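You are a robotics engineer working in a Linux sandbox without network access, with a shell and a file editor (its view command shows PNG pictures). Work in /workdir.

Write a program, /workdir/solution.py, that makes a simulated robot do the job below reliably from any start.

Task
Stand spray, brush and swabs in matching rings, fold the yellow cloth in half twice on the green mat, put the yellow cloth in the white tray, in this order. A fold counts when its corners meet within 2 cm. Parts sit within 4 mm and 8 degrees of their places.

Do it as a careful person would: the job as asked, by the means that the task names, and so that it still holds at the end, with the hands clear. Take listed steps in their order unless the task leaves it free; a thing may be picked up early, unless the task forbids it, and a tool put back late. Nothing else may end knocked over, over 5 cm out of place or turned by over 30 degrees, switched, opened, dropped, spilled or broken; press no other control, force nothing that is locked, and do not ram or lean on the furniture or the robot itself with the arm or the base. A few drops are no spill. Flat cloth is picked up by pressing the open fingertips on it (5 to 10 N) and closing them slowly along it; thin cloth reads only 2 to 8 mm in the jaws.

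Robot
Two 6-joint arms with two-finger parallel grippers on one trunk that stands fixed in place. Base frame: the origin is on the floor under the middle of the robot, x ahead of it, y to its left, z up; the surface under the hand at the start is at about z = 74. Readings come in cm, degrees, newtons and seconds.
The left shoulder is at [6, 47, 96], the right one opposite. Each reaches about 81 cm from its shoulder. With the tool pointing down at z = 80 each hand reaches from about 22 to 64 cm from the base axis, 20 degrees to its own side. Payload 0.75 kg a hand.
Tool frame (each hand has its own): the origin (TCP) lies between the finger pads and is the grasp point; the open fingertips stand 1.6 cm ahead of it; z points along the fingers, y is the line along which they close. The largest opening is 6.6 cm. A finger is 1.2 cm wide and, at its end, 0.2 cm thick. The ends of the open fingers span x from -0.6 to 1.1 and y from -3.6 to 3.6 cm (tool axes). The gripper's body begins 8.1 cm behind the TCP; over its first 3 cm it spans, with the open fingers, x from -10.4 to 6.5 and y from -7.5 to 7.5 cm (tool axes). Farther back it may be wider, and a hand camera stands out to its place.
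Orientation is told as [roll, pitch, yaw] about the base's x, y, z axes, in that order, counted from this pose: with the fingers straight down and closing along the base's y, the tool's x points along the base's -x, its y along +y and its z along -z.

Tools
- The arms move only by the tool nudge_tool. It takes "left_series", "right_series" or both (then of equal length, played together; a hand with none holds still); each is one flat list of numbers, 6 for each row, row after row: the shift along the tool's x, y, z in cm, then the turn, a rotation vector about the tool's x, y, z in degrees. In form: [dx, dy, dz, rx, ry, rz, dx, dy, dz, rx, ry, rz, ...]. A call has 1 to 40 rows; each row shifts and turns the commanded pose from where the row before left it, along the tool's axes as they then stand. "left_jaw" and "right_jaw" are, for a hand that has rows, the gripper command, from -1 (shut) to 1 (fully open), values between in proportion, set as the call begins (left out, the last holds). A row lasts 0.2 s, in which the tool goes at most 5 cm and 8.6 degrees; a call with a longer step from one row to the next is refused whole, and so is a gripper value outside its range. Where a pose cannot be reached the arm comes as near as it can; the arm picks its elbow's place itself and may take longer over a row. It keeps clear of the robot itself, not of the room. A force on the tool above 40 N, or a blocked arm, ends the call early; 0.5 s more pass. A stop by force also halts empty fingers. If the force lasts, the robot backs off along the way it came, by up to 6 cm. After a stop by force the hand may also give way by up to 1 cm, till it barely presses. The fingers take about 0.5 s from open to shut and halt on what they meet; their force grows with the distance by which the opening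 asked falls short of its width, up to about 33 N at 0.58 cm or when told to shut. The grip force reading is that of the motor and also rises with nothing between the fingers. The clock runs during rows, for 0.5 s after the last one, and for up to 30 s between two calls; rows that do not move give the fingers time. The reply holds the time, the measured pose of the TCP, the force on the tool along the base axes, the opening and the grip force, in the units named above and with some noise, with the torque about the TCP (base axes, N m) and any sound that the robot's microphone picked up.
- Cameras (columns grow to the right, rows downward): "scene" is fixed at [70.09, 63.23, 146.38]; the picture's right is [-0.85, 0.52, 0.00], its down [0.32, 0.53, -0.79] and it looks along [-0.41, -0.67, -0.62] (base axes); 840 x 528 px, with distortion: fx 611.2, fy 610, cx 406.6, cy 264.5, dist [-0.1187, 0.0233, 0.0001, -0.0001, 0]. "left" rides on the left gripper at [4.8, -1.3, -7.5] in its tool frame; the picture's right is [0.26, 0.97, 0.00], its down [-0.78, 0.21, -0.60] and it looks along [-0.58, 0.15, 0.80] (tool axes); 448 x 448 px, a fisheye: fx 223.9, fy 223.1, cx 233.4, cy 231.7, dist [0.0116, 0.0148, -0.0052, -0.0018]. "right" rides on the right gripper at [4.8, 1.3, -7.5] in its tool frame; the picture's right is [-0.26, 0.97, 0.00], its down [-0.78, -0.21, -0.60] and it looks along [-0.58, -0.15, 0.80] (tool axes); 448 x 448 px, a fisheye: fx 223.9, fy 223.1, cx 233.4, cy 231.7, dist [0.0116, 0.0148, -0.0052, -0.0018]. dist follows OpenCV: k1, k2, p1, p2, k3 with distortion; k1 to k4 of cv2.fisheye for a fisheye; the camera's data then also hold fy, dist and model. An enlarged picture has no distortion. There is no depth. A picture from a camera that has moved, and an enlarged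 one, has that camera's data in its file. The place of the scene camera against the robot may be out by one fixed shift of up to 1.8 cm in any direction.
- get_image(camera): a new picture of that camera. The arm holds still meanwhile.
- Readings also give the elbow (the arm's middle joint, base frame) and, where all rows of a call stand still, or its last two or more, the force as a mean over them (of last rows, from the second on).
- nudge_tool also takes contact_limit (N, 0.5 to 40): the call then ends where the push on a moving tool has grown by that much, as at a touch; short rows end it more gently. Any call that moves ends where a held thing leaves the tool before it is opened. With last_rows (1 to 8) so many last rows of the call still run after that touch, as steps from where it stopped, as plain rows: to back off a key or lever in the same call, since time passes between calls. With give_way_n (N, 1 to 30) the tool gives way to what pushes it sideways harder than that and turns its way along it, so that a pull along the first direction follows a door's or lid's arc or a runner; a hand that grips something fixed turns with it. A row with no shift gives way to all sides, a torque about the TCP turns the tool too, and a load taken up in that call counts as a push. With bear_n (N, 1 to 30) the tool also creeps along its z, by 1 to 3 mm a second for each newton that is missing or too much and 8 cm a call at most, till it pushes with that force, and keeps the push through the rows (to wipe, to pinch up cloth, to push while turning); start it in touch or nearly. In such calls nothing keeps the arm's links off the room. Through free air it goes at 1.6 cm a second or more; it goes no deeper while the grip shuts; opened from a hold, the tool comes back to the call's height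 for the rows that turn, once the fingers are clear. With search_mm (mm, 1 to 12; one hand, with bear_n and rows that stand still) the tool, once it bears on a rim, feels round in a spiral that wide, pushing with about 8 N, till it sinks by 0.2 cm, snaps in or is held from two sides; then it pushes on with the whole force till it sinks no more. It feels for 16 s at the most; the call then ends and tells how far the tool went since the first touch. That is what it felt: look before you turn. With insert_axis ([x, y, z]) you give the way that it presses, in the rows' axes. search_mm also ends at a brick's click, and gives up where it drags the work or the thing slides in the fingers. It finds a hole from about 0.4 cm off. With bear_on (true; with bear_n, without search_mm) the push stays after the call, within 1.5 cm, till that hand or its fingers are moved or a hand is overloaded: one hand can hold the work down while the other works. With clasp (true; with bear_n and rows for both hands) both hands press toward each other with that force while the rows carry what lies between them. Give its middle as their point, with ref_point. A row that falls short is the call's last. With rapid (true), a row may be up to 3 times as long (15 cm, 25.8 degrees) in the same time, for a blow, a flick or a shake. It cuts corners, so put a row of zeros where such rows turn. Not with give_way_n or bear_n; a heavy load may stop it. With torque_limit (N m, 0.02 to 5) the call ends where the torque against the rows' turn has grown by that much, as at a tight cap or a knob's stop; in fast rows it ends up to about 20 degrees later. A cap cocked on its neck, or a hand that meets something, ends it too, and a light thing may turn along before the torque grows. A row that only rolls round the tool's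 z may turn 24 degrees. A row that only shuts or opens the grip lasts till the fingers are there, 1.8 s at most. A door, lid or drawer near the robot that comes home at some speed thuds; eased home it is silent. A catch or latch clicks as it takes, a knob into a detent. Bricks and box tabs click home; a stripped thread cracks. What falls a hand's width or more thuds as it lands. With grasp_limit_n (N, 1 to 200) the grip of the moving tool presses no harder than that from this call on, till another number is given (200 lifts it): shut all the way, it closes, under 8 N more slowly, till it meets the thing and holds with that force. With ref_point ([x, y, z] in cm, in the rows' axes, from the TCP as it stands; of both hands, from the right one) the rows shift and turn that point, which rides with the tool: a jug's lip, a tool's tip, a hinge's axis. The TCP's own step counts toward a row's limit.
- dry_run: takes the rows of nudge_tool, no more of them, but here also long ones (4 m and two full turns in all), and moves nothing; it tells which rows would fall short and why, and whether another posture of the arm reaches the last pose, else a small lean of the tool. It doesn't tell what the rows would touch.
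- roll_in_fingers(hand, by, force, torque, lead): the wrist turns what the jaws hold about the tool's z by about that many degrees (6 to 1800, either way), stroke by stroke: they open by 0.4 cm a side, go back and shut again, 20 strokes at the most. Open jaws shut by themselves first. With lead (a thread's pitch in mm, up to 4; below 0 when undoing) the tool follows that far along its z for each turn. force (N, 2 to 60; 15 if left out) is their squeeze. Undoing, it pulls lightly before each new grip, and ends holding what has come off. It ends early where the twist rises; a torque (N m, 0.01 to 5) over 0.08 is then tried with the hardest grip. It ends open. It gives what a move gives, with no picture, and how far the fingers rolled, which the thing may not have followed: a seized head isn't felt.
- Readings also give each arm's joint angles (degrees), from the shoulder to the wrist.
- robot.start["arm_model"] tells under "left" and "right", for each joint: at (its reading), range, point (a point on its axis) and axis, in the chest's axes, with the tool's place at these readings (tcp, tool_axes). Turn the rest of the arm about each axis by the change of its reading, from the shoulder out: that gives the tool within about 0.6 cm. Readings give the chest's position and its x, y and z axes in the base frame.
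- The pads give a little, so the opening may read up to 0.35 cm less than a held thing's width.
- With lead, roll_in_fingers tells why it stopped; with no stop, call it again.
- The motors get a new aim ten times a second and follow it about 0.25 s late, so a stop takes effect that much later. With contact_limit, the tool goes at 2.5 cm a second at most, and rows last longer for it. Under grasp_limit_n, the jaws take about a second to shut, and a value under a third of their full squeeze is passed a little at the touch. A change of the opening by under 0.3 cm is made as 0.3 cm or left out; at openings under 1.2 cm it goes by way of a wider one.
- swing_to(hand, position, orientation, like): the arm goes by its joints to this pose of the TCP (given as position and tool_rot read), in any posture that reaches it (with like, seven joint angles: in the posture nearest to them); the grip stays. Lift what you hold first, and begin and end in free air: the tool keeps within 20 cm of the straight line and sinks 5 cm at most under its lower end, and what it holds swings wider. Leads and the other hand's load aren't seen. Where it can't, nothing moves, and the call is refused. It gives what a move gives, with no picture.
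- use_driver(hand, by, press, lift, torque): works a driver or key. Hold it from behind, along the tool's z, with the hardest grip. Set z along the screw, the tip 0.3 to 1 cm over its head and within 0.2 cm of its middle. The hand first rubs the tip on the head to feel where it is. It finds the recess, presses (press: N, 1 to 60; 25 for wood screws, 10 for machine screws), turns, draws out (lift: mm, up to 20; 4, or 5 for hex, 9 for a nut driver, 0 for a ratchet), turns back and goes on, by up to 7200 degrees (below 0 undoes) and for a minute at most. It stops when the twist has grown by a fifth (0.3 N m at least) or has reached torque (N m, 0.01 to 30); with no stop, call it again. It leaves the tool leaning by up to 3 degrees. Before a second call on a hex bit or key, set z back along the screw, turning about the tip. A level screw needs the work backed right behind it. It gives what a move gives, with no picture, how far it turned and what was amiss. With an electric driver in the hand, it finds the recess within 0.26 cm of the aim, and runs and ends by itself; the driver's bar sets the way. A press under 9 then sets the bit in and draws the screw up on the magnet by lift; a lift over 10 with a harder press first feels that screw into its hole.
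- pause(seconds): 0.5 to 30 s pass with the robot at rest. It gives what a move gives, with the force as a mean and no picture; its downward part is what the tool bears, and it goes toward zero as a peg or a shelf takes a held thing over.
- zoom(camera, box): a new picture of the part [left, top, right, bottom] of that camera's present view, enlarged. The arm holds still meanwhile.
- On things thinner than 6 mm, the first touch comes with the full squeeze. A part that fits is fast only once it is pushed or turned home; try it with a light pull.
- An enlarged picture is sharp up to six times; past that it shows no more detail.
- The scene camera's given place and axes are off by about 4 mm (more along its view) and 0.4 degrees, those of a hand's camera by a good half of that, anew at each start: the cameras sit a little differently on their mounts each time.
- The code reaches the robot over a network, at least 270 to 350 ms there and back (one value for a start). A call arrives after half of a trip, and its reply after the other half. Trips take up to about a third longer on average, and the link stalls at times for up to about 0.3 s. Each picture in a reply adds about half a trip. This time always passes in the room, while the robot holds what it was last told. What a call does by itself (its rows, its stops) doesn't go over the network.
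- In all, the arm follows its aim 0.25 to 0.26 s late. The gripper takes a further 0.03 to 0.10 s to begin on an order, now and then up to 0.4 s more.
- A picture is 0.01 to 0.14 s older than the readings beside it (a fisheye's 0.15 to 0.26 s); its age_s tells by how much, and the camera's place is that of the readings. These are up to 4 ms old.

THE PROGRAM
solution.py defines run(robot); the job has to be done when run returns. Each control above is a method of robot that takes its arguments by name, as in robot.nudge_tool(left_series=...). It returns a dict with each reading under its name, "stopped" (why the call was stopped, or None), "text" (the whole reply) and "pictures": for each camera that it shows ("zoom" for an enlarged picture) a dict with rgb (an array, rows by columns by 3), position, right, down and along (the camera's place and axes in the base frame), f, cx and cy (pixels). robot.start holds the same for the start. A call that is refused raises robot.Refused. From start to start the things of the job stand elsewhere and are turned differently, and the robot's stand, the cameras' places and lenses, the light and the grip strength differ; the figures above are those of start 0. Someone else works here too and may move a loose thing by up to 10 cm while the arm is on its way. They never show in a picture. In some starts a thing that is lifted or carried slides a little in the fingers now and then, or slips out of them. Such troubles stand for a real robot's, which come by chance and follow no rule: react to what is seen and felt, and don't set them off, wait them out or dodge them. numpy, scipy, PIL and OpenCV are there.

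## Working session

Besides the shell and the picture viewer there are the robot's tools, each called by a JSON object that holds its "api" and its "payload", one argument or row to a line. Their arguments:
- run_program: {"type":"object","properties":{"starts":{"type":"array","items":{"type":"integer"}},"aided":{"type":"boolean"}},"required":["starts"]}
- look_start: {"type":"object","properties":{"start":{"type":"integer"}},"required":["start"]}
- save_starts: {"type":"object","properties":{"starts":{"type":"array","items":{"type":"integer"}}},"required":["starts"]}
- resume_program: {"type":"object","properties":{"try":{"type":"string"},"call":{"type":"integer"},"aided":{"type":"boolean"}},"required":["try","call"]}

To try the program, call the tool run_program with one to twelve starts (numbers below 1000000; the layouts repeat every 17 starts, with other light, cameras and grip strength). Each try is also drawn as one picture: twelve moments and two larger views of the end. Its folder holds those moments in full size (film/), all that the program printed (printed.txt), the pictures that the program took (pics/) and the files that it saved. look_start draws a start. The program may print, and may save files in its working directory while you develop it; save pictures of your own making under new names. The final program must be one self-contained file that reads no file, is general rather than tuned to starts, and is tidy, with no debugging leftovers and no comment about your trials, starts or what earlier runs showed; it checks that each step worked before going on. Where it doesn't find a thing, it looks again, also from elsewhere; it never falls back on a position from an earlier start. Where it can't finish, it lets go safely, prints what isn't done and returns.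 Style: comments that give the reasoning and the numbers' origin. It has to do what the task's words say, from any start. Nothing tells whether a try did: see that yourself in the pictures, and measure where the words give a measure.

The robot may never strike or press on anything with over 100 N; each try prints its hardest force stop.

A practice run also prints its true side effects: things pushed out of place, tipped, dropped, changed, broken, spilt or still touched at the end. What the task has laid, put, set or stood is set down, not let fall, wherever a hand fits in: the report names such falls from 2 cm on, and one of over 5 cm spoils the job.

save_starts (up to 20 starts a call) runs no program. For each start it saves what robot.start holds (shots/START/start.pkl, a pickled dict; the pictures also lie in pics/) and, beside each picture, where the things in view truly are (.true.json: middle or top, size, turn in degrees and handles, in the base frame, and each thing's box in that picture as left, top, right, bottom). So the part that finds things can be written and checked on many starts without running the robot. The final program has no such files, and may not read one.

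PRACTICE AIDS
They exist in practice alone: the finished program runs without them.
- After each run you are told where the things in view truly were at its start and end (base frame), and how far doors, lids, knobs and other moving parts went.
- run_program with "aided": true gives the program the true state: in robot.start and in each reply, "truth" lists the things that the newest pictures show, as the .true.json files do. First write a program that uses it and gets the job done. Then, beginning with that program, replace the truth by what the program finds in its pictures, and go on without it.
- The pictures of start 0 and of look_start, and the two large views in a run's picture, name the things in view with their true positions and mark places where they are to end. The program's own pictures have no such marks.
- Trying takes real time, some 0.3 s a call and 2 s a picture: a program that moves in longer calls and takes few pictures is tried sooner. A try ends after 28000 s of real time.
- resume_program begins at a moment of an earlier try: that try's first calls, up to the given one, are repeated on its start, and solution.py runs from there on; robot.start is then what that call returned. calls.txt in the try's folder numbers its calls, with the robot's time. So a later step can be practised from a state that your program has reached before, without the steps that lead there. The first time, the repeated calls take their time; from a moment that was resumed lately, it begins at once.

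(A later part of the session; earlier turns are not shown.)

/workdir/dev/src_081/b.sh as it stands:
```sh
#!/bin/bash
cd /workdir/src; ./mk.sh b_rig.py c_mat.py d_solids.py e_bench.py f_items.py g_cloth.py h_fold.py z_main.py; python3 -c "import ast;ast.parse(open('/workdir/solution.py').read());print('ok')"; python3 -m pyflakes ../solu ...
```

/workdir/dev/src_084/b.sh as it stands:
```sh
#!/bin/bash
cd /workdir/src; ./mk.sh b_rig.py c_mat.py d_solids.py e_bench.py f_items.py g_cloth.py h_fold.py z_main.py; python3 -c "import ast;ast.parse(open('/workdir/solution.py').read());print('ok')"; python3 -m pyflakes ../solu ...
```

```bash
cd /workdir; src/b.sh; cat src/g_cloth.py
```

```text
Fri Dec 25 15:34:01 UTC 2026
ok
python3.13: No module named pyflakes
# ---------------------------------------------------------------- seeing the cloth

LAYER = 0.2   # the cloth's thickness


def is_cloth(view, points):
    """Red against blue tells the cloth (0.28 and more) from mat and tray (under 0.05), also in the shade."""
    red, _, blue = np.moveaxis(view.colours(points), -1, 0)
    return (red - blue) / (red + blue + 20) > 0.13


def cloth_outline(views, mat, z):
    """The outline of what is yellow in some view and green in none; None if the mat has no more than a scrap of it."""
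    step, half = 0.2, 36
    grid = table_grid(mat.middle, half, step) + UP * (z - TABLE)
    on_mat, side = mat.holds(grid), round(len(grid) ** 0.5)
    yellow, green = np.zeros((2, len(grid)), bool)
    for view in views:
        colours, shown = view.colours(grid), view.shows(grid)
        hue, found = hsv(colours)[0], is_yellow(colours) & shown
        if (found & on_mat).any():
            # A colour cast can lift the wooden top beside the table to hue 44, but it stays 10 under the cloth.
            yellow |= found & (hue > min(np.median(hue[found & on_mat]) - 9, 46))
        green |= is_green(colours) & shown
    area = (yellow & ~green).reshape(side, side).astype(np.uint8)
    # The rim of that top may pass for yellow too, but only in strips under 2 cm wide.
    area &= cv2.dilate(cv2.morphologyEx(area, cv2.MORPH_OPEN, np.ones((11, 11))), np.ones((7, 7)))
    area = cv2.morphologyEx(area, cv2.MORPH_OPEN, np.ones((3, 3)))
    LOG.image(np.dstack([area * 255, yellow.reshape(side, side) * np.uint8(255), green.reshape(side, side) * np.uint8(100)]).transpose(1, 0, 2)[::-1, ::-1].copy(), 'map')  # dbg
    patches = cv2.connectedComponents(area)[1]
    sizes = np.bincount(patches.ravel(), on_mat & (area.ravel() > 0)) * step ** 2
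    if sizes.max() < 80:
        return None
    patch = (patches == np.argmax(sizes)).astype(np.uint8)
    contour = cv2.findContours(patch, cv2.RETR_EXTERNAL, cv2.CHAIN_APPROX_NONE)[0][0]
    return grid.reshape(side, side, 3)[contour[:, 0, 1], contour[:, 0, 0]]


class Sheet:
    """The cloth as it lies, open or folded: a four-sided figure.

    Its corners are counted from the near left one: near left, near right, far right, far left.
    """

    def __init__(self, outline):
        self.outline = outline
        yaw = (cv2.minAreaRect(outline[:, :2].astype(np.float32))[2] + 45) % 90 - 45
        self.away, self.left = heading(yaw), heading(yaw + 90)
        self.normals = [(a * self.away, b * self.left) for a, b in ((-1, 1), (-1, -1), (1, -1), (1, 1))]
        self.corners = np.array([outline[np.argmax(outline @ (a + b))] for a, b in self.normals])
        self.middle = self.corners.mean(0)
        self.size = np.array([np.ptp(outline @ self.away), np.ptp(outline @ self.left)])

    def rim(self, point, out):
        """Where the outline is crossed, going out from a point."""
        offsets = self.outline - point
        beside = np.abs(offsets @ np.cross(UP, out))
        return point + out * (offsets @ out)[beside < beside.min() + 0.8].max()


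def rim_in(view, guess, out, reach):
    """Where the cloth's outline crosses the line through a guess; None if it doesn't show there."""
    steps = np.arange(-reach, reach, 0.05)
    lines = guess + np.linspace(-1.5, 1.5, 13)[:, None, None] * np.cross(UP, out) + steps[:, None] * out
    ends = np.argmin(is_cloth(view, lines), 1)
    seen = (ends > 0) & view.shows(lines[np.arange(len(ends)), ends] + 0.2 * out)
    return guess + out * np.median(steps[ends[seen]]) if seen.sum() > 2 else None


def outermost(view, guess, out, reach):
    """The point of the cloth near a guess that lies farthest in a direction; None if its end doesn't show."""
    points = table_grid(guess, reach, 0.05) + UP * (guess[2] - TABLE)
    side = round(len(points) ** 0.5)
    cloth = cv2.morphologyEx(is_cloth(view, points).reshape(side, side).astype(np.uint8), cv2.MORPH_OPEN, np.ones((4, 4)))
    if not cloth.any():
        return None
    # The floor beyond the table's edge is reddish too: only the patch that lies farthest inward is the cloth.
    patches = cv2.connectedComponents(cloth)[1].ravel()
    points = points[patches == patches[np.argmin(np.where(patches, points @ out, np.inf))]]
    point = points[np.argmax(points @ out)]
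    return point if np.abs(point - guess).max() < reach - 0.15 and view.shows(point + 0.2 * unit(out)) else None


def tips_error(view, pose):
    """How far the shut fingertips, dark on the cloth, lie aside from where a hand's camera is told they are."""
    aside, ahead = np.arange(-1, 1.01, 0.02), np.arange(1.6, -0.4, -0.02)
    light = view.colours(pose[0] + np.stack(np.broadcast_arrays(ahead, aside[:, None], TIP), -1) @ pose[1].T).sum(-1)
    free = (light > 0.4 * (light.max() + light.min())).sum(1)
    return pose[1][:, 1] * np.clip(aside[free <= free.min() + 5].mean(), -0.5, 0.5)


def edge_marks(view, guess, out, along):
    """A map round a guess, and on it marks over 0 where an edge that faces `out` runs for 2.5 cm up to the point.

    An edge on the layer under it shows as a thin shadow, 5 % darker or more; the nap varies by 2 %.
    """
    steps = np.arange(-7.5, 5, 0.05)
    grid = guess + steps[:, None, None] * out + steps[:, None] * along
    light = np.log(view.colours(grid)[..., :2].sum(-1) + 20)
    cloth = is_cloth(view, grid) & view.shows(grid) & view.shows(grid + 0.5 * (out + along))
    before, earlier = np.roll(light, 4, 0), np.roll(light, 8, 0)
    fall = np.clip(before - light - np.maximum(earlier - before, 0), -0.03, 0.05) * np.roll(cloth, 4, 0)
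    # Lines of 50 steps, at slants of up to 16 degrees.
    lines = [cv2.line(np.zeros((31, 51), np.float32), (48, 15), (0, 15 + rise), 1) for rise in range(-14, 15)]
    marks = np.max([cv2.filter2D(fall.astype(np.float32), -1, line / line.sum(), anchor=(50, 15)) for line in lines], 0)
    marks[:10] = marks[:, :50] = 0   # here the rolls and the lines leave the map
    return grid, marks - 0.028


def top_corner(view, guess, a, b):
    """The corner of the top layer, where edges that face a and b meet within 5 cm of a guess; or None.

    The top layer hides all that lies within its corner. So it is the innermost of the corners whose two edges
    run on inward past all the others; a lower corner that peeps out at one side has an edge that ends at it.
    """
    grid, side = edge_marks(view, guess, a, b)
    lip = edge_marks(view, guess, b, a)[1].T
    marks = np.minimum(side, lip)
    count, labels = cv2.connectedComponents((marks > 0).astype(np.uint8))
    # A true corner's mark reaches 0.02; specks of the nap stay under 0.004.
    corners = [np.average(np.argwhere(labels == k), 0, marks[labels == k]).round().astype(int)
               for k in range(1, count) if marks[labels == k].max() > 0.005]
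    if not corners:
        return None
    row, column = np.min(corners, 0)
    whole = [(i, j) for i, j in corners if min(side[i - 8:i + 9, column].max(), lip[row, j - 8:j + 9].max()) > 0]
    return grid[tuple(min(whole or corners, key=sum))]


# ---------------------------------------------------------------- touching the cloth

def smooth_step(x):
    x = np.clip(x, 0, 1)
    return x * x * (3 - 2 * x)


class Touch:
    """A hand's stance on the cloth: one fingertip on `spot`, the other toward `out` from it.

    A positive roll lowers the outer fingertip. Of the two yaws that close along `out`, the nearer to `yaw`
    is taken. Both tips must touch, so the tool may lean only in the plane of its pads: as near to `lean` as the
    arm allows. `force` is what the fingers are to press with, and `shift` the way that they are to slide.
    """

    def __init__(self, hand, spot, out, yaw, force, roll=0.0, shift=np.zeros(3), lean=0):
        self.hand, self.spot, self.out, self.roll, self.force = hand, spot, out, roll, force
        self.yaw = min((bearing(out) + 90, bearing(out) - 90), key=lambda choice: abs(wrap(choice - yaw)))
        # The soft joints make 8 N from a command some 5 cm under the surface, so that must be in reach too.
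        under = -UP * 0.75 * force
        for self.lean in sorted(range(-40, 41, 2), key=lambda choice: abs(choice - lean)) + [lean]:
            self.axes = self.rolled(roll)
            self.tip = np.array([np.clip(0.06 * self.lean, -0.6, 0.6), 0, TIP])   # leaning, a tip stands on its corner
            self.feasible = all(hand.reaches(self.pose(spot + offset, self.axes))
                                for offset in (UP * 5, under, under + shift))
            if self.feasible:
                break

    def rolled(self, roll, share=0.0):
        """The tool's axes at a roll, with a share of the lean taken out."""
        return turn(np.cross(UP, self.out) * roll) @ tool_axes(self.yaw, self.lean * (1 - share))

    def pose(self, point, axes):
        return point - axes @ self.tip, axes

    def within_reach(self, point, axes):
        return self.hand.within_reach(self.pose(point, axes), self.tip)

    def middle(self, opening):
        """Where the middle between the tips belongs at an opening: the inner one on its spot, neither in the mat."""
        rise, run = opening * np.sin(np.radians(self.roll)), opening * np.cos(np.radians(self.roll))
        return at_height(self.spot + self.out * run / 2, max(self.spot[2], MAT_TOP + rise) - rise / 2)

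    @property
    def point(self):
        """The middle between the fingertips."""
        return self.hand.pose[0] + self.hand.pose[1] @ self.tip

    @property
    def holds(self):
        """Cloth in the jaws reads 0.12 or more, empty jaws read 0."""
        return self.hand.opening > 0.07


def hands_of(touches):
    return [touch.hand for touch in touches]


def jaws_of(touches, opening):
    return {touch.hand: opening for touch in touches}


def bearing_down(touches):
    """The options of a call that presses straight down, however the tools lean."""
    return {"bear_n": touches[0].force, "insert_axis": unit(sum(-UP @ t.hand.pose[1] for t in touches)).round(3).tolist()}


class Fingers:
    """The small movements of which all work on the cloth is made, for one hand or for both at once."""

    def __init__(self, bench):
        self.bench, self.rig = bench, bench.rig

    def hover(self, touches, opening, offset=UP * 4.5, shut=False):
        """Bring hands over their spots, and let their cameras tell where they truly are."""
        self.bench.travel({t.hand: t.pose(t.middle(opening) + offset, t.axes) for t in touches},
                          jaws=jaws_of(touches, 0 if shut else opening))
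        return [self.bench.locate(t.hand) for t in touches]

    def press(self, touches, opening):
        """Set the fingertips down. Where they stop tells the hand's height better than its camera did."""
        self.rig.move({t.hand: [t.pose(t.middle(opening) + UP * height, t.axes) for height in (2.5, -0.2)]
                       for t in touches}, step=0.6, pressing=True, jaws=jaws_of(touches, opening))
        self.rig.stay(hands_of(touches), 7, **bearing_down(touches))
        for t in touches:
            miss = t.point - t.middle(opening)
            P('  touch', t.hand.name, t.lean, miss, LOG.calls[-1][t.hand.name]['F'])  # dbg
            if abs(miss[2]) < 1.2:   # farther off, it isn't the flat cloth that has stopped them
                t.hand.correct(-UP * (miss[2] + 0.07), np.eye(3))   # the cloth gives a little
            t.spot = t.spot + level(miss)
            t.miss = miss @ t.out  # dbg

    def gather(self, touches):
        """Shut slowly while pressing, so that the cloth rises between the fingers."""
        for _ in range(3):   # the call may end early, when the ridge gives way in the jaws
            if not self.rig.stay(hands_of(touches), 14, jaws=jaws_of(touches, 0), grasp_limit_n=7.9,
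                                 **bearing_down(touches)):
                break
        self.rig.stay(hands_of(touches), 3, jaws=jaws_of(touches, 0), grasp_limit_n=200)

    def sweep(self, touches, opening):
        """Shut by small steps while the hands follow, so that the inner fingers stay put."""
        for step in [*np.arange(opening - 0.7, 1.15, -0.7), 0]:   # the gripper takes no finer steps under 1.2
            self.rig.push({t.hand: at_height(t.middle(step) - t.point, (t.middle(step) - t.middle(opening))[2])
                           for t in touches}, 2, jaws=jaws_of(touches, step), grasp_limit_n=200,
                          **bearing_down(touches))
            opening = step
        self.rig.stay(hands_of(touches), 3, jaws=jaws_of(touches, 0))

    def stroke_stance(self, hand, spot, shift):
        """The stance for a stroke that keeps the hand's housing clear of the things in the rings; or None."""
        radial, others = bearing(spot - hand.shoulder), self.bench.obstacles()
        for lean, yaw in product((0, 20, 32), radial + np.array([0, 30, -30, 60, -60, 90, -90])):
            t = Touch(hand, spot, heading(yaw + 90), yaw, 4, shift=shift, lean=lean)
            room = min(clearance(t.pose(point, t.axes), 0, others) for point in (spot, spot + shift))
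            if t.feasible and room > 1.8:
                P('  stroke', hand.name, round(yaw - radial), t.lean, round(room, 1))  # dbg
                return t
        return None

    def drag(self, strokes, z):
        """Slide the top layer with shut fingers, by a (spot, shift) for each hand; the layers under it stay."""
        touches = [self.stroke_stance(hand, at_height(spot, z), shift) for hand, (spot, shift) in strokes.items()]
        touches = [t for t in touches if t]
        if not touches:
            return
        self.hover(touches, 0)
        self.press(touches, 0)
        goals = {t: t.point + strokes[t.hand][1] for t in touches}
        for _ in range(3):   # friction keeps a hand up to 0.5 cm behind its command
            rest = {t.hand: level(goal - t.point) for t, goal in goals.items()}
            most = max(way @ unit(strokes[hand][1]) for hand, way in rest.items())
            if most < 0.15:
                break
            self.rig.push(rest, int(most / 0.5) + 1, **bearing_down(touches))
            P('  dragged', *[(t.point - goals[t])[:2].round(1) for t in touches])  # dbg
        for t in touches:
            t.spot = t.point
        self.lift(touches, 3)

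    def lift(self, touches, height):
        """Pressing has crept the command down by an unknown length, so it is taken back until the tips rise."""
        for _ in range(5):
            for t in touches:
                t.hand.goal = t.hand.read
            self.rig.move({t.hand: [raised(t.hand.pose, max(height, 1.0))] for t in touches}, step=1.0)
            touches = [t for t in touches if t.point[2] < t.spot[2] + height / 3]
            if not touches:
                break

    def follow(self, touches, place, shares, step=1.2):
        """Lead the fingertips along place(touch, share) = (point, axes)."""
        return self.rig.move({t.hand: [t.within_reach(*place(t, share)) for share in shares] for t in touches},
                             step=step, hold=1)

    def shift(self, touches, offset, step=1.0, **options):
        self.rig.move({t.hand: [t.within_reach(t.point + offset, t.hand.pose[1])] for t in touches}, step=step, **options)

    def let_go(self, touches):
        """Open a little, and wide once the tips are over the tray's rim; then feel whether the cloth came along."""
        for _ in range(3):
            for opening, rise in ((2.3, 1.5), (4.5, 4.0)):
                self.rig.stay(hands_of(touches), 3, jaws=jaws_of(touches, opening))
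                self.shift(touches, UP * rise)
            self.rig.stay(hands_of(touches), 4, jaws=jaws_of(touches, 0))
            touches = [t for t in touches if t.holds]
            if not touches:
                return
            P('CLINGS')  # dbg
            self.shift(touches, -UP * 5)
        raise Trouble("the cloth clings to the fingers")

    def put_down(self):
        """Lower any cloth that is still in the fingers, and let go of it."""
        touches = [Touch(hand, hand.pose[0], heading(0), 0, 0) for hand in self.rig.hands if 0.07 < hand.opening < 1.0]
        if touches:
            self.shift(touches, UP * min(TRAY_RIM + 0.5 - min(t.point[2] for t in touches), 0))
            self.let_go(touches)
```

```bash
cd /workdir; cat src/h_fold.py
```

```text
def CORNERS(rig, look=True):  # dbg
    if look and LOG.truth: rig.look()  # dbg
    return np.array(TRUE('yellow cloth')) if LOG.truth else np.zeros((4, 3))  # dbg
def STACK(rig, tag, a, look=True):  # dbg
    k = CORNERS(rig, look)[[0, 3, 2, 1]]; d = (k - k[0]) @ np.array([a, np.cross(a, UP), UP]).T  # dbg
    P(tag, 'a', d[1:, 0].round(1), 'b', d[1:, 1].round(1), 'z', d[2:, 2].round(1), 'max %.1f' % max(length(p - q) for p in k for q in k), 'c0', k[0]); return d  # dbg
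# ---------------------------------------------------------------- folding the cloth and putting it away

HALF_CLOTH = 16.15   # the cloth is 32.3 cm square
MEET, UNSURE = 2.0, 0.2   # the task's measure for the corners of a fold, and how well the pictures tell it
# The first nip is made this far beyond the middle line. The top layer then ends short, where its corners
# show against the bottom layer and it can be drawn exactly to its place; a long one would hide it.
OFF_MIDDLE = 1.8
NIP = 4.4            # from 3.8 cm apart the fingers may raise no ridge, from 5 cm one beside their middle
# The first fold's top layer is aimed LEAD to the left, and SLACK short at its right end. Drawn any farther, it
# would turn the spine up there, and the pinch for the second fold could miss the inner layer.
LEAD, SLACK = 0.6, 0.4
INNER = 0.75   # the inner layer takes the shorter way round the second crease, and ends so far beyond the outer one
DRIFT = 0.45   # the half that is swung round draws the corner under it toward the robot by this much (measured)
# The swung half is let go this much short. An edge that curls up in the air falls out by up to 1.6 cm, and
# a stroke can draw a layer on but not push it back.
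RESERVE = 0.7
SWING_END = MAT_TOP + 3.3   # the tips' height at the end of the second fold: over the ridge that the first nip left


class Folder(Fingers):
    def see(self, layers):
        """The cloth's outline, from both hands' cameras and the scene camera, nearer or higher if need be."""
        bench, rig = self.bench, self.rig
        for ahead, height in ((-5 if layers > 1 else -11, 20), (-14, 28), (2, 24)):
            bench.travel({hand: hand.within_reach((bench.mat.middle + [ahead, 15 * hand.side, height], tool_axes(0)))
                          for hand in rig.hands}, jaws={hand: 0 for hand in rig.hands}, step=4.0)
            views = [bench.locate(hand) for hand in rig.hands] + [rig.look()]
            outline = cloth_outline(views, bench.mat, MAT_TOP + layers * LAYER)
            if outline is not None:
                LOG.keep('see', *views); P('SEE', layers, Sheet(outline).size, Sheet(outline).middle[:2], round(bearing(Sheet(outline).away), 1))  # dbg
                return Sheet(outline), views
        raise Trouble("the yellow cloth was not found")

    def watch(self, hand, corner, side):
        """Post a hand's camera over a far corner and a little outside it, from where the layers' edges show."""
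        self.bench.travel({hand: hand.within_reach((corner + [5, 6 * side, 16], tool_axes(0)))},
                          jaws={hand: 0}, step=4.0)
        return self.bench.locate(hand)

    # ---- The first fold. The far corners lie at the end of the arms' reach, so the cloth is taken by its
    # middle line instead: it hangs in two halves, and is laid down toward the robot.

    def nip_stance(self, hand, corners, rim):
        """The stance across the middle of a side edge, as near to that edge as the things in the tray allow."""
        along = unit(corners[1] - corners[0])
        out, middle = np.cross(UP, along) * hand.side, corners.mean(0)
        # The ridge rises in the right place from 0.35 cm on the near side to 0.7 cm on the far side (measured).
        middle = middle + along * (OFF_MIDDLE + 0.15)
        middle = middle + along * V['bias'][int(hand.side < 0)]  # dbg
        for inset in np.arange(1.3, 5, 0.3):
            spot = middle + out * ((rim - middle) @ out - inset) - along * NIP / 2
            t = Touch(hand, at_height(spot, MAT_TOP + LAYER), along, -90 * hand.side, 8)   # the task's 5 to 10 N
            room = clearance(t.pose(t.middle(NIP), t.axes), NIP, self.bench.obstacles())
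            if room > 1.3:
                break
        P('  stance', hand.name, round(inset, 1), round(room, 1), t.lean)  # dbg
        return t

    def nip(self, sheet, hands, height):
        """Nip the cloth at the side edges of some hands, after a look from a height. Returns the touches that hold it."""
        sides = [[0, 3] if hand.side > 0 else [1, 2] for hand in hands]
        rims = [sheet.rim(sheet.corners[side].mean(0), sheet.left * hand.side) for hand, side in zip(hands, sides)]
        stances = list(map(self.nip_stance, hands, sheet.corners[sides, :], rims))
        # From right above the nip, the near corners would lie at the very rim of the pictures.
        views = self.hover(stances, NIP, UP * height - sheet.away * 2.5, shut=True)
        touches = []
        for hand, side, rim, view in zip(hands, sides, rims, views):
            corners = [outermost(view, sheet.corners[k], sum(sheet.normals[k]), 2.0) for k in side]
            LOG.keep('hover1_' + hand.name, view)  # dbg
            rim = rim_in(view, rim, sheet.left * hand.side, 1.5)
            if rim is None or corners[0] is None or corners[1] is None:   # the cloth isn't where it was seen
                P('UNSEEN', hand.name, rim, corners)  # dbg
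                return []
            touches.append(self.nip_stance(hand, np.array(corners) - tips_error(view, hand.pose), rim))
        self.press(touches, NIP)
        self.gather(touches)
        self.lift(touches, 1.5)
        for t in touches: P('NIP', t.hand.name, NIP, round(V['bias'][int(t.hand.side < 0)] + t.miss, 2), t.hand.opening)  # dbg
        return [t for t in touches if t.holds]

    def take_by_the_middle(self):
        """The touches of the left and the right hand. One that has caught the cloth waits while the other tries again."""
        held = []
        for height in (7, 7, 9, 7, 11, 9):
            if not held:
                sheet, _ = self.see(1)
            held += self.nip(sheet, [hand for hand in self.rig.hands if hand not in hands_of(held)], height)
            V['bias'] = V['bias'] * 0  # dbg
            if len(held) == 2:
                return sorted(held, key=lambda t: -t.hand.side)
        raise Trouble("the cloth could not be picked up by its middle")

    def first_fold(self):
        mat = self.bench.mat
        touches = self.take_by_the_middle()
        away, left = heading(mat.yaw), heading(mat.yaw + 90)
        start = {t: t.point for t in touches}
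        middle, span = sum(start.values()) / 2, level(start[touches[0]] - start[touches[1]])
        yaw = wrap(bearing(left) - bearing(span))
        # The tips come down 1.5 cm within the mat's near edge, and as far to the right as lets a leaning finger
        # clear the tray's corner: there the right hand can follow all of the second fold.
        laid = mat.middle - away * 19.3 - left * np.clip(mat.middle[1] - 1, 0, 1.9) + UP * 0.6
        # The longer half hangs 15.5 cm below the tips. Setting out 5 cm beyond that draws both halves out straight.
        hung = laid + away * (15.5 + 5.0) + UP * (15.5 + 2)

        def lifted(t, share):
            return at_height(start[t], start[t][2] + share * (hung - start[t])[2]), t.axes

        def carried(t, share):
            rotation = turn(UP * yaw * share)
            point = middle + (hung - middle) * share + rotation @ span * t.hand.side / 2
            return at_height(point, hung[2]), rotation @ t.axes

        def lowered(t, share):
            point = hung + level(laid - hung) * share + UP * (laid - hung)[2] * share ** 1.4
            return point + left * length(span) / 2 * t.hand.side, turn(UP * yaw) @ t.axes

        self.follow(touches, lifted, np.linspace(0.2, 1, 5))
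        self.follow(touches, carried, np.linspace(0.2, 1, 5), 1.5)
        self.follow(touches, lowered, np.linspace(0, 1, 13)[1:])
        P('LAID', [t.hand.opening for t in touches])  # dbg
        self.let_go(touches)

    def lips(self, sheet, hand, wide, mind_spine):
        """The top corner at a hand's end of the first fold, and the spine there. None if the corner doesn't show.

        Also returns how far that corner lies within the outline's side, and how far beyond the bottom layer.
        """
        out, away, corner = sheet.left * hand.side, sheet.away, sheet.corners[3 if hand.side > 0 else 2]
        close = self.rig.enlarge(hand, self.watch(hand, corner, hand.side), [corner - out - away * 2.5], 7)
        top = top_corner(close, corner - away * 1.5, out, away)
        LOG.image(close.rgb, 'lip'); LOG.keep('lip_' + hand.name, close, corner=corner, out=out, away=away)  # dbg
        if top is None:
            P('  lips', hand.name, None)  # dbg
            return None

        def rim(view, point, way):
            seen = rim_in(view, sheet.rim(point, way), way, 1.5)
            return sheet.rim(point, way) if seen is None else seen

        within, short = ((rim(close, top - other * 2, way) - top) @ way for way, other in ((out, away), (away, out)))
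        # A top layer that is too long hides the bottom one, but it makes the fold wider by half of its excess.
        # The nip's ridge takes up some 1.3 cm of that excess, and a width within 0.5 cm of right tells nothing.
        lip, spine = (rim(wide, corner - out * 3.5 - away * 8, way) for way in (away, -away))
        excess = 2 * ((lip - spine) @ away - HALF_CLOTH - 0.1)   # the crease bulges by 0.1 cm
        c = CORNERS(self.rig); k = 3 if hand.side > 0 else 2; P('  lips', hand.name, (np.array([sheet.left, sheet.away]) @ (c[k] - c[3 - k])).round(1), np.round([within, short, excess, 2 * ((top - spine) @ away - HALF_CLOTH)], 1))  # dbg
        if mind_spine and hand.side < 0 and short < 1.0 and excess < -1.2:   # turned up, it makes the fold look narrow
            P('STANDS')  # dbg
            return top, spine, within, 0.1
        return top, spine, within, SLACK * (hand.side < 0) - short if short > 0.45 else (excess + 1.3) * (excess > 1.0)

    def square_up(self):
        """Check the first fold, and slide its top layer to rights. Returns the cloth as it then lies."""
        for rounds_left in range(7, -1, -1):
            sheet, views = self.see(2)
            # A spine that two strokes haven't laid flat stays as it is: the corners matter more.
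            ends = [self.lips(sheet, hand, view, rounds_left > 4) for hand, view in zip(self.rig.hands, views)]
            if None in ends:
                continue
            tops, spines, within, beyond = zip(*ends)
            # The cloth is no true square: folded straight, its top layer lies about 0.75 cm to the right.
            miss = LEAD - (within[1] - within[0])
            good = -0.7 < min(beyond) and max(beyond) <= 0 and abs(miss) < 0.65
            if good or (rounds_left < 3 and max(np.hypot(beyond, miss)) < 1.5):
                return sheet
            # The cloth buckles ahead of a finger, so it is always drawn from the side that it is to go to.
            if max(beyond) > 0:
                # Too far back does no harm: a layer that falls short can be drawn exactly to its place.
                strokes = {hand: (spine + sheet.away * (excess + 2.5), -sheet.away * (excess + 1))
                           for hand, spine, excess in zip(self.rig.hands, spines, beyond) if excess > 0}
            else:
                # Drawn sideways, the layer also turns, so that its leading corner loses a third of the way.
                turned = miss - 0.5 * (beyond[0] - beyond[1])
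                strokes = {hand: (top - (sheet.left * hand.side + sheet.away) * 3,
                                  sheet.left * miss + sheet.away * (max(turned * hand.side, 0) / 3 - excess))
                           for hand, top, excess in zip(self.rig.hands, tops, beyond)}
            P('DRAG1', *[h.name[0] + str((np.array([sheet.left, sheet.away]) @ s[1]).round(1)) for h, s in strokes.items()])  # dbg
            self.drag(strokes, MAT_TOP + 2 * LAYER)
        raise Trouble("the corners of the first fold don't meet")

    # ---- The second fold. The right hand takes the right end of the spine, where it gets both layers. It
    # turns that corner over along a diagonal, and then swings it round to the left end of the spine, so that
    # the crease rolls on to the middle line and the free corners follow, drawn out flat.

    def pinch(self, hand, find_rim, rim, out, layers, depth, roll, force):
        """Pinch all layers at a folded edge: one fingertip pins them, the other sweeps in over the mat.

        Returns the touch; None if the edge isn't where it was seen, or wasn't caught.
        """
        z = MAT_TOP + layers * LAYER * 0.8
        opening = (depth + 1.2) / np.cos(np.radians(roll))   # the outer tip lands 1.2 cm beside the cloth
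        t = Touch(hand, at_height(rim - out * depth, z), out, 0, force, roll)
        view, = self.hover([t], opening)
        seen = find_rim(view)
        LOG.keep('hover_' + hand.name, view); P('  rim', None if seen is None else (seen - rim)[:2])  # dbg
        if seen is None:
            return None
        t.spot = at_height(seen - out * depth, z)
        self.press([t], opening)
        self.sweep([t], opening)
        self.lift([t], 1.0)
        P('PINCHED', t.lean, hand.opening, 'd %.1f' % ((seen - t.spot) @ out))  # dbg
        return t if t.holds else None

    def second_fold(self):
        rig = self.rig
        for _ in range(4):
            sheet = self.square_up()
            a, b = sheet.left, sheet.away
            spine = sheet.rim(sheet.middle, -b)
            left_end, right_end = (spine + a * ((sheet.rim(spine + b * 4, way) - spine) @ a) for way in (a, -a))
            out = -unit(a + b)

            def corner(view):
                """Where the two edges cross, less the 0.5 cm by which the cloth is rounded off there."""
                side, near = rim_in(view, right_end + b * 3.5, -a, 2.5), rim_in(view, right_end + a * 3.5, -b, 2.5)
                return None if side is None or near is None else side + b * ((near - side) @ b) - out * 0.5

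            whole = self.watch(rig.left, sheet.corners[3], 1)
            bottom = outermost(rig.enlarge(rig.left, whole, [sheet.corners[3]], 6), sheet.corners[3], a + b, 2.0)
            c0 = CORNERS(rig)  # dbg
            # A steep roll gets the outer finger under the corner, so that it doesn't draw the bottom layer in.
            t = bottom is not None and self.pinch(rig.right, corner, right_end - out * 0.5, out, 2, 1.8, 30, 4)
            c = CORNERS(rig) - c0; P('SHEAR', (1.8, 2, 30, 4), (np.array([a, b]) @ c[1]).round(1), (np.array([a, b]) @ c[2]).round(1), (np.array([a, b]) @ (c0[2] - c0[1])).round(1))  # dbg
            if t:
                break
        else:
            raise Trouble("the cloth could not be gripped for the second fold")

        self.steer(t, self.swing(t, level(left_end + right_end) / 2, a, b), whole, bottom, a, b)
        if not t.holds:
            raise Trouble("the cloth slipped out of the fingers in the second fold")
        self.shift([t], UP * (MAT_TOP + 1.8 - t.point[2]), 0.5)
        self.let_go([t])
        self.bench.park(rig.right)
        self.even_up(bottom, a, b)

    def swing(self, t, hinge, a, b):
        """Turn the gripped corner over and swing it round the middle of the spine. Returns the hand's last axes."""
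        grip, low, high = level(t.spot), t.point[2], MAT_TOP + 2.3   # the tips keep the pinched corner over the cloth

        def image(angle):
            """The grip mirrored in a crease at an angle to the middle line, with slack at first and a pull at last."""
            normal = turn(-UP * angle) @ a
            return grip + normal * (2 * (hinge - grip) @ normal + np.interp(angle, [0, 45], [0.8, -1.0]))

        def over(t, x):
            share = (1 - np.cos(np.pi * x)) / 2
            height = low + (high - low) * share + 6 * np.sin(np.pi * x)
            return grip + (image(45) - grip) * share + UP * height, t.rolled(t.roll * (1 - share), share)

        def swung(t, angle):
            height = high + (SWING_END - high) * smooth_step((20 - angle) / 14)
            # The lean that reach asks for would hold the free corner up in the air; this tilt lets it down.
            tilt = turn(a * 18 * smooth_step((40 - angle) / 25))
            return image(angle) + UP * height, tilt @ turn(UP * (90 - 2 * angle)) @ t.rolled(0, 1)

        # The top half lands up to 4 degrees ahead of the hand, and can be drawn on but not pushed back.
        self.follow([t], over, np.linspace(0.05, 1, 20))
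        self.follow([t], swung, np.linspace(43, 5.5, 20))
        return swung(t, 5.5)[1]

    def steer(self, t, axes, whole, bottom, a, b):
        """Draw the held half on till its corners lie on the bottom one, as the left hand's camera shows them."""
        skew = 0
        for _ in range(8):
            corners = self.stack_corners(self.rig.left, whole, bottom - a, a, b)
            if corners is None:
                break
            top, leftmost, farthest = (corner - bottom for corner in corners)
            # A pinch that took more of the outer layer lets the inner one peep out at the far side. That one
            # can't be moved afterwards but the top one can, so then it is the inner corner that is placed.
            if farthest @ b > 0.25:
                skew = (farthest - top) @ b
            further = max(skew - 0.5, 0)
            # The two upper corners are to lie on either side of the two lower ones, of which one has drifted.
            inner = leftmost @ a if leftmost @ a > 0.35 else top @ a + max(INNER - further, 0)
            short, beyond = -(top @ a + inner) / 2 - RESERVE, top @ b + further + DRIFT
            P('  top', np.round([top @ a, top @ b, leftmost @ a, skew], 1))  # dbg
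            if short < 0.5 and abs(beyond) < 0.5:
                break
            # The corner goes up to 1.6 times as far as the hand. The top half pivots at the crease's far
            # end: what the corner lies too far away, a turn takes back.
            short, beyond = np.clip(short, 0, 3), np.clip(beyond, -2, 2)
            axes = turn(-UP * np.degrees(0.6 * beyond / HALF_CLOTH)) @ axes
            goal = at_height(t.point + 0.6 * (a * short - (a + b) * beyond), SWING_END)
            self.rig.move({t.hand: [t.within_reach(goal, axes)]}, step=0.5, hold=1)

    def stack_corners(self, hand, whole, guess, a, b):
        """Of the twice folded cloth's corners, the top one and those farthest out along a and b; or None."""
        for guess in (guess, guess - a * 4 + b * 2):   # the second is where a top half ends that lags
            close = self.rig.enlarge(hand, whole, [guess], 6.5)
            top = top_corner(close, guess, a, b)
            LOG.keep('top', close, bottom=guess + a); LOG.image(close.rgb, 'top'); STACK(self.rig, 'TOP', a)  # dbg
            if top is not None:
                outer = [outermost(close, top + way * 2.5, way + (a + b), 5.0) for way in (a, b)]
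                if outer[0] is not None and outer[1] is not None:
                    return top, *outer
        return None

    def gape(self, hand, corner, a, b):
        """The top one of the four corners, and how far apart they lie."""
        for aside in (0, 0.5, 1.0, 1.5):
            corners = self.stack_corners(hand, self.watch(hand, corner + (a + b) * aside, 1), corner - a, a, b)
            if corners is not None:
                top, *outer = corners
                way = max((other - top for other in outer), key=length); P('EVEN', np.round([way @ a, way @ b, max(length(way) - 0.15, length(outer[0] - outer[1]))], 1))  # dbg
                # An edge's shadow begins 0.15 cm within it.
                return top, max(length(outer - top).max() - 0.15, length(outer[0] - outer[1]))
        raise Trouble("the four corners of the cloth were not seen")

    def even_up(self, bottom, a, b):
        """Draw the top corner out to the bottom one, and check that all four meet."""
        for rounds_left in range(3, -1, -1):
            top, apart = self.gape(self.rig.left, bottom, a, b)
            # A stroke can only draw outward. It takes the two middle layers along by half of its length or more.
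            short = sum(way * max((bottom - top) @ way, 0) for way in (a, b))
            if length(short) < 0.8 or not rounds_left:   # the way to the tray may set the top corner back by 0.9 cm
                break
            self.drag({self.rig.left: (top - (a + b) * 2.7, short)}, bottom[2] + 2 * LAYER)
        if apart > MEET + UNSURE:
            raise Trouble("the corners of the second fold don't meet")

    # ---- Into the tray. A folded cloth that hangs falls open, so it is drawn by its last fold, which holds
    # all four layers: along the mat, over the tray's wall and down into the well.

    def put_in_tray(self):
        bench, rig, hand = self.bench, self.rig, self.rig.right
        # A steep roll gets the outer finger under the stack, so that no layer is drawn in more than the others.
        # If that catches nothing, the grip goes deeper and flatter.
        for depth, roll, force in ((1.3, 40, 4), (1.6, 30, 5), (2.0, 20, 6), (2.4, 12, 7), (2.9, 10, 7)):
            sheet, _ = self.see(4)
            if np.abs(sheet.size - HALF_CLOTH).max() > 4:   # the corners' 2 cm, and the creases' bulges
                raise Trouble("the cloth doesn't lie folded into a quarter")
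            bench.park(rig.left)
            bench.find_tray()
            out, extent = -sheet.left, (sheet.outline - sheet.middle) @ sheet.away
            rim = sheet.rim(sheet.middle + sheet.away * (extent.max() + extent.min()) / 2, out)
            t = self.pinch(hand, lambda view: rim_in(view, rim, out, 2.0), rim, out, 4, depth, roll, force)
            if t is None:
                continue
            STACK(rig, 'GRIPPED', -out)  # dbg
            self.draw_in(t)
            self.let_go([t])
            a, b = heading(bench.tray.yaw + 90), heading(bench.tray.yaw)
            STACK(rig, 'TRAY', a)  # dbg
            if LOG.truth: P('well', (np.array(LOG.truth['yellow cloth']['centre']) - bench.tray.well)[:2], 'top', LOG.truth['yellow cloth']['top_z'], 'tray moved', (np.array(TRUE('white tray')[0]) - bench.tray.middle)[:2])  # dbg
            if self.lies_in_well():
                corner = at_height(bench.tray.well + (a + b) * HALF_CLOTH / 2, TRAY_FLOOR + 2 * LAYER)
                if self.gape(hand, corner, a, b)[1] > MEET + UNSURE:
                    raise Trouble("the corners of the cloth have come apart on the way to the tray")
                return
        raise Trouble("the folded cloth could not be laid in the tray")

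    def draw_in(self, t):
        tray = self.bench.tray
        onward = heading(tray.yaw - 90)
        end = at_height(tray.well + onward * 6.4, TRAY_FLOOR + 1.0)   # half the folded cloth, less what is gripped
        # The cloth trails its grip like a cart whose axle lies 11 cm behind. That point is led along a smooth
        # curve; the hand keeps ahead of it along the tangent. The last 16 cm, over the well, are straight.
        trail, straight, landing = 11, 16, 5
        first, last = level(t.spot - t.out * trail), level(end - onward * (trail + straight))
        third = length(last - first) / 3
        knots = np.array([first, first + t.out * third, last - onward * third, last])

        def axes(way, share):
            """The roll goes over to -12 degrees, which keeps the outer finger off the tray's far wall."""
            return turn(UP * wrap(bearing(way) - bearing(t.out))) @ t.rolled(t.roll * (1 - share) - 12 * share, share)

        def drawn(t, x):
            weights = np.array([(1 - x) ** 2, 2 * x * (1 - x), x * x])
            way = unit(weights @ np.diff(knots, axis=0))
            point = weights @ (knots[:3] + x * np.diff(knots, axis=0))
            return at_height(point + way * trail, MAT_TOP + 3 + 4 * smooth_step(x / 0.9)), axes(way, x)

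        def landed(t, rest):
            share = max(1 - rest / landing, 0)
            return end - onward * rest + UP * (MAT_TOP + 7 - end[2]) * (1 - share ** 1.4), axes(onward, 1)

        self.follow([t], drawn, np.linspace(0, 1, 17), 1.0)
        self.follow([t], landed, np.arange(straight)[::-1], 1.2)

    def lies_in_well(self):
        """Whether the middle of the well is covered, and no cloth hangs out over its walls."""
        bench, hand, tray = self.bench, self.rig.right, self.bench.tray
        bench.travel({hand: (at_height(tray.well, TABLE + 20), tool_axes(0))}, jaws={hand: 0})
        views = [bench.locate(hand), self.rig.look()]
        grid = table_grid(tray.well, WELL_SIZE / 2 + 3, 0.5)
        off_middle = np.abs((grid - tray.well) @ turn(UP * tray.yaw))[:, :2].max(1)
        shares = []
        for points in (grid[off_middle < 6] + UP, grid[off_middle > WELL_SIZE / 2 + 1.5] + UP * 2):
            shown = np.array([view.shows(points) for view in views])
            yellow = np.array([is_yellow(view.colours(points)) for view in views])
            shares.append((yellow & shown).any(0).mean())
        P('IN WELL', np.round(shares, 2)); LOG.keep('well', *views, well=tray.well, yaw=tray.yaw)  # dbg
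        return shares[0] > 0.8 and shares[1] < 0.03
```

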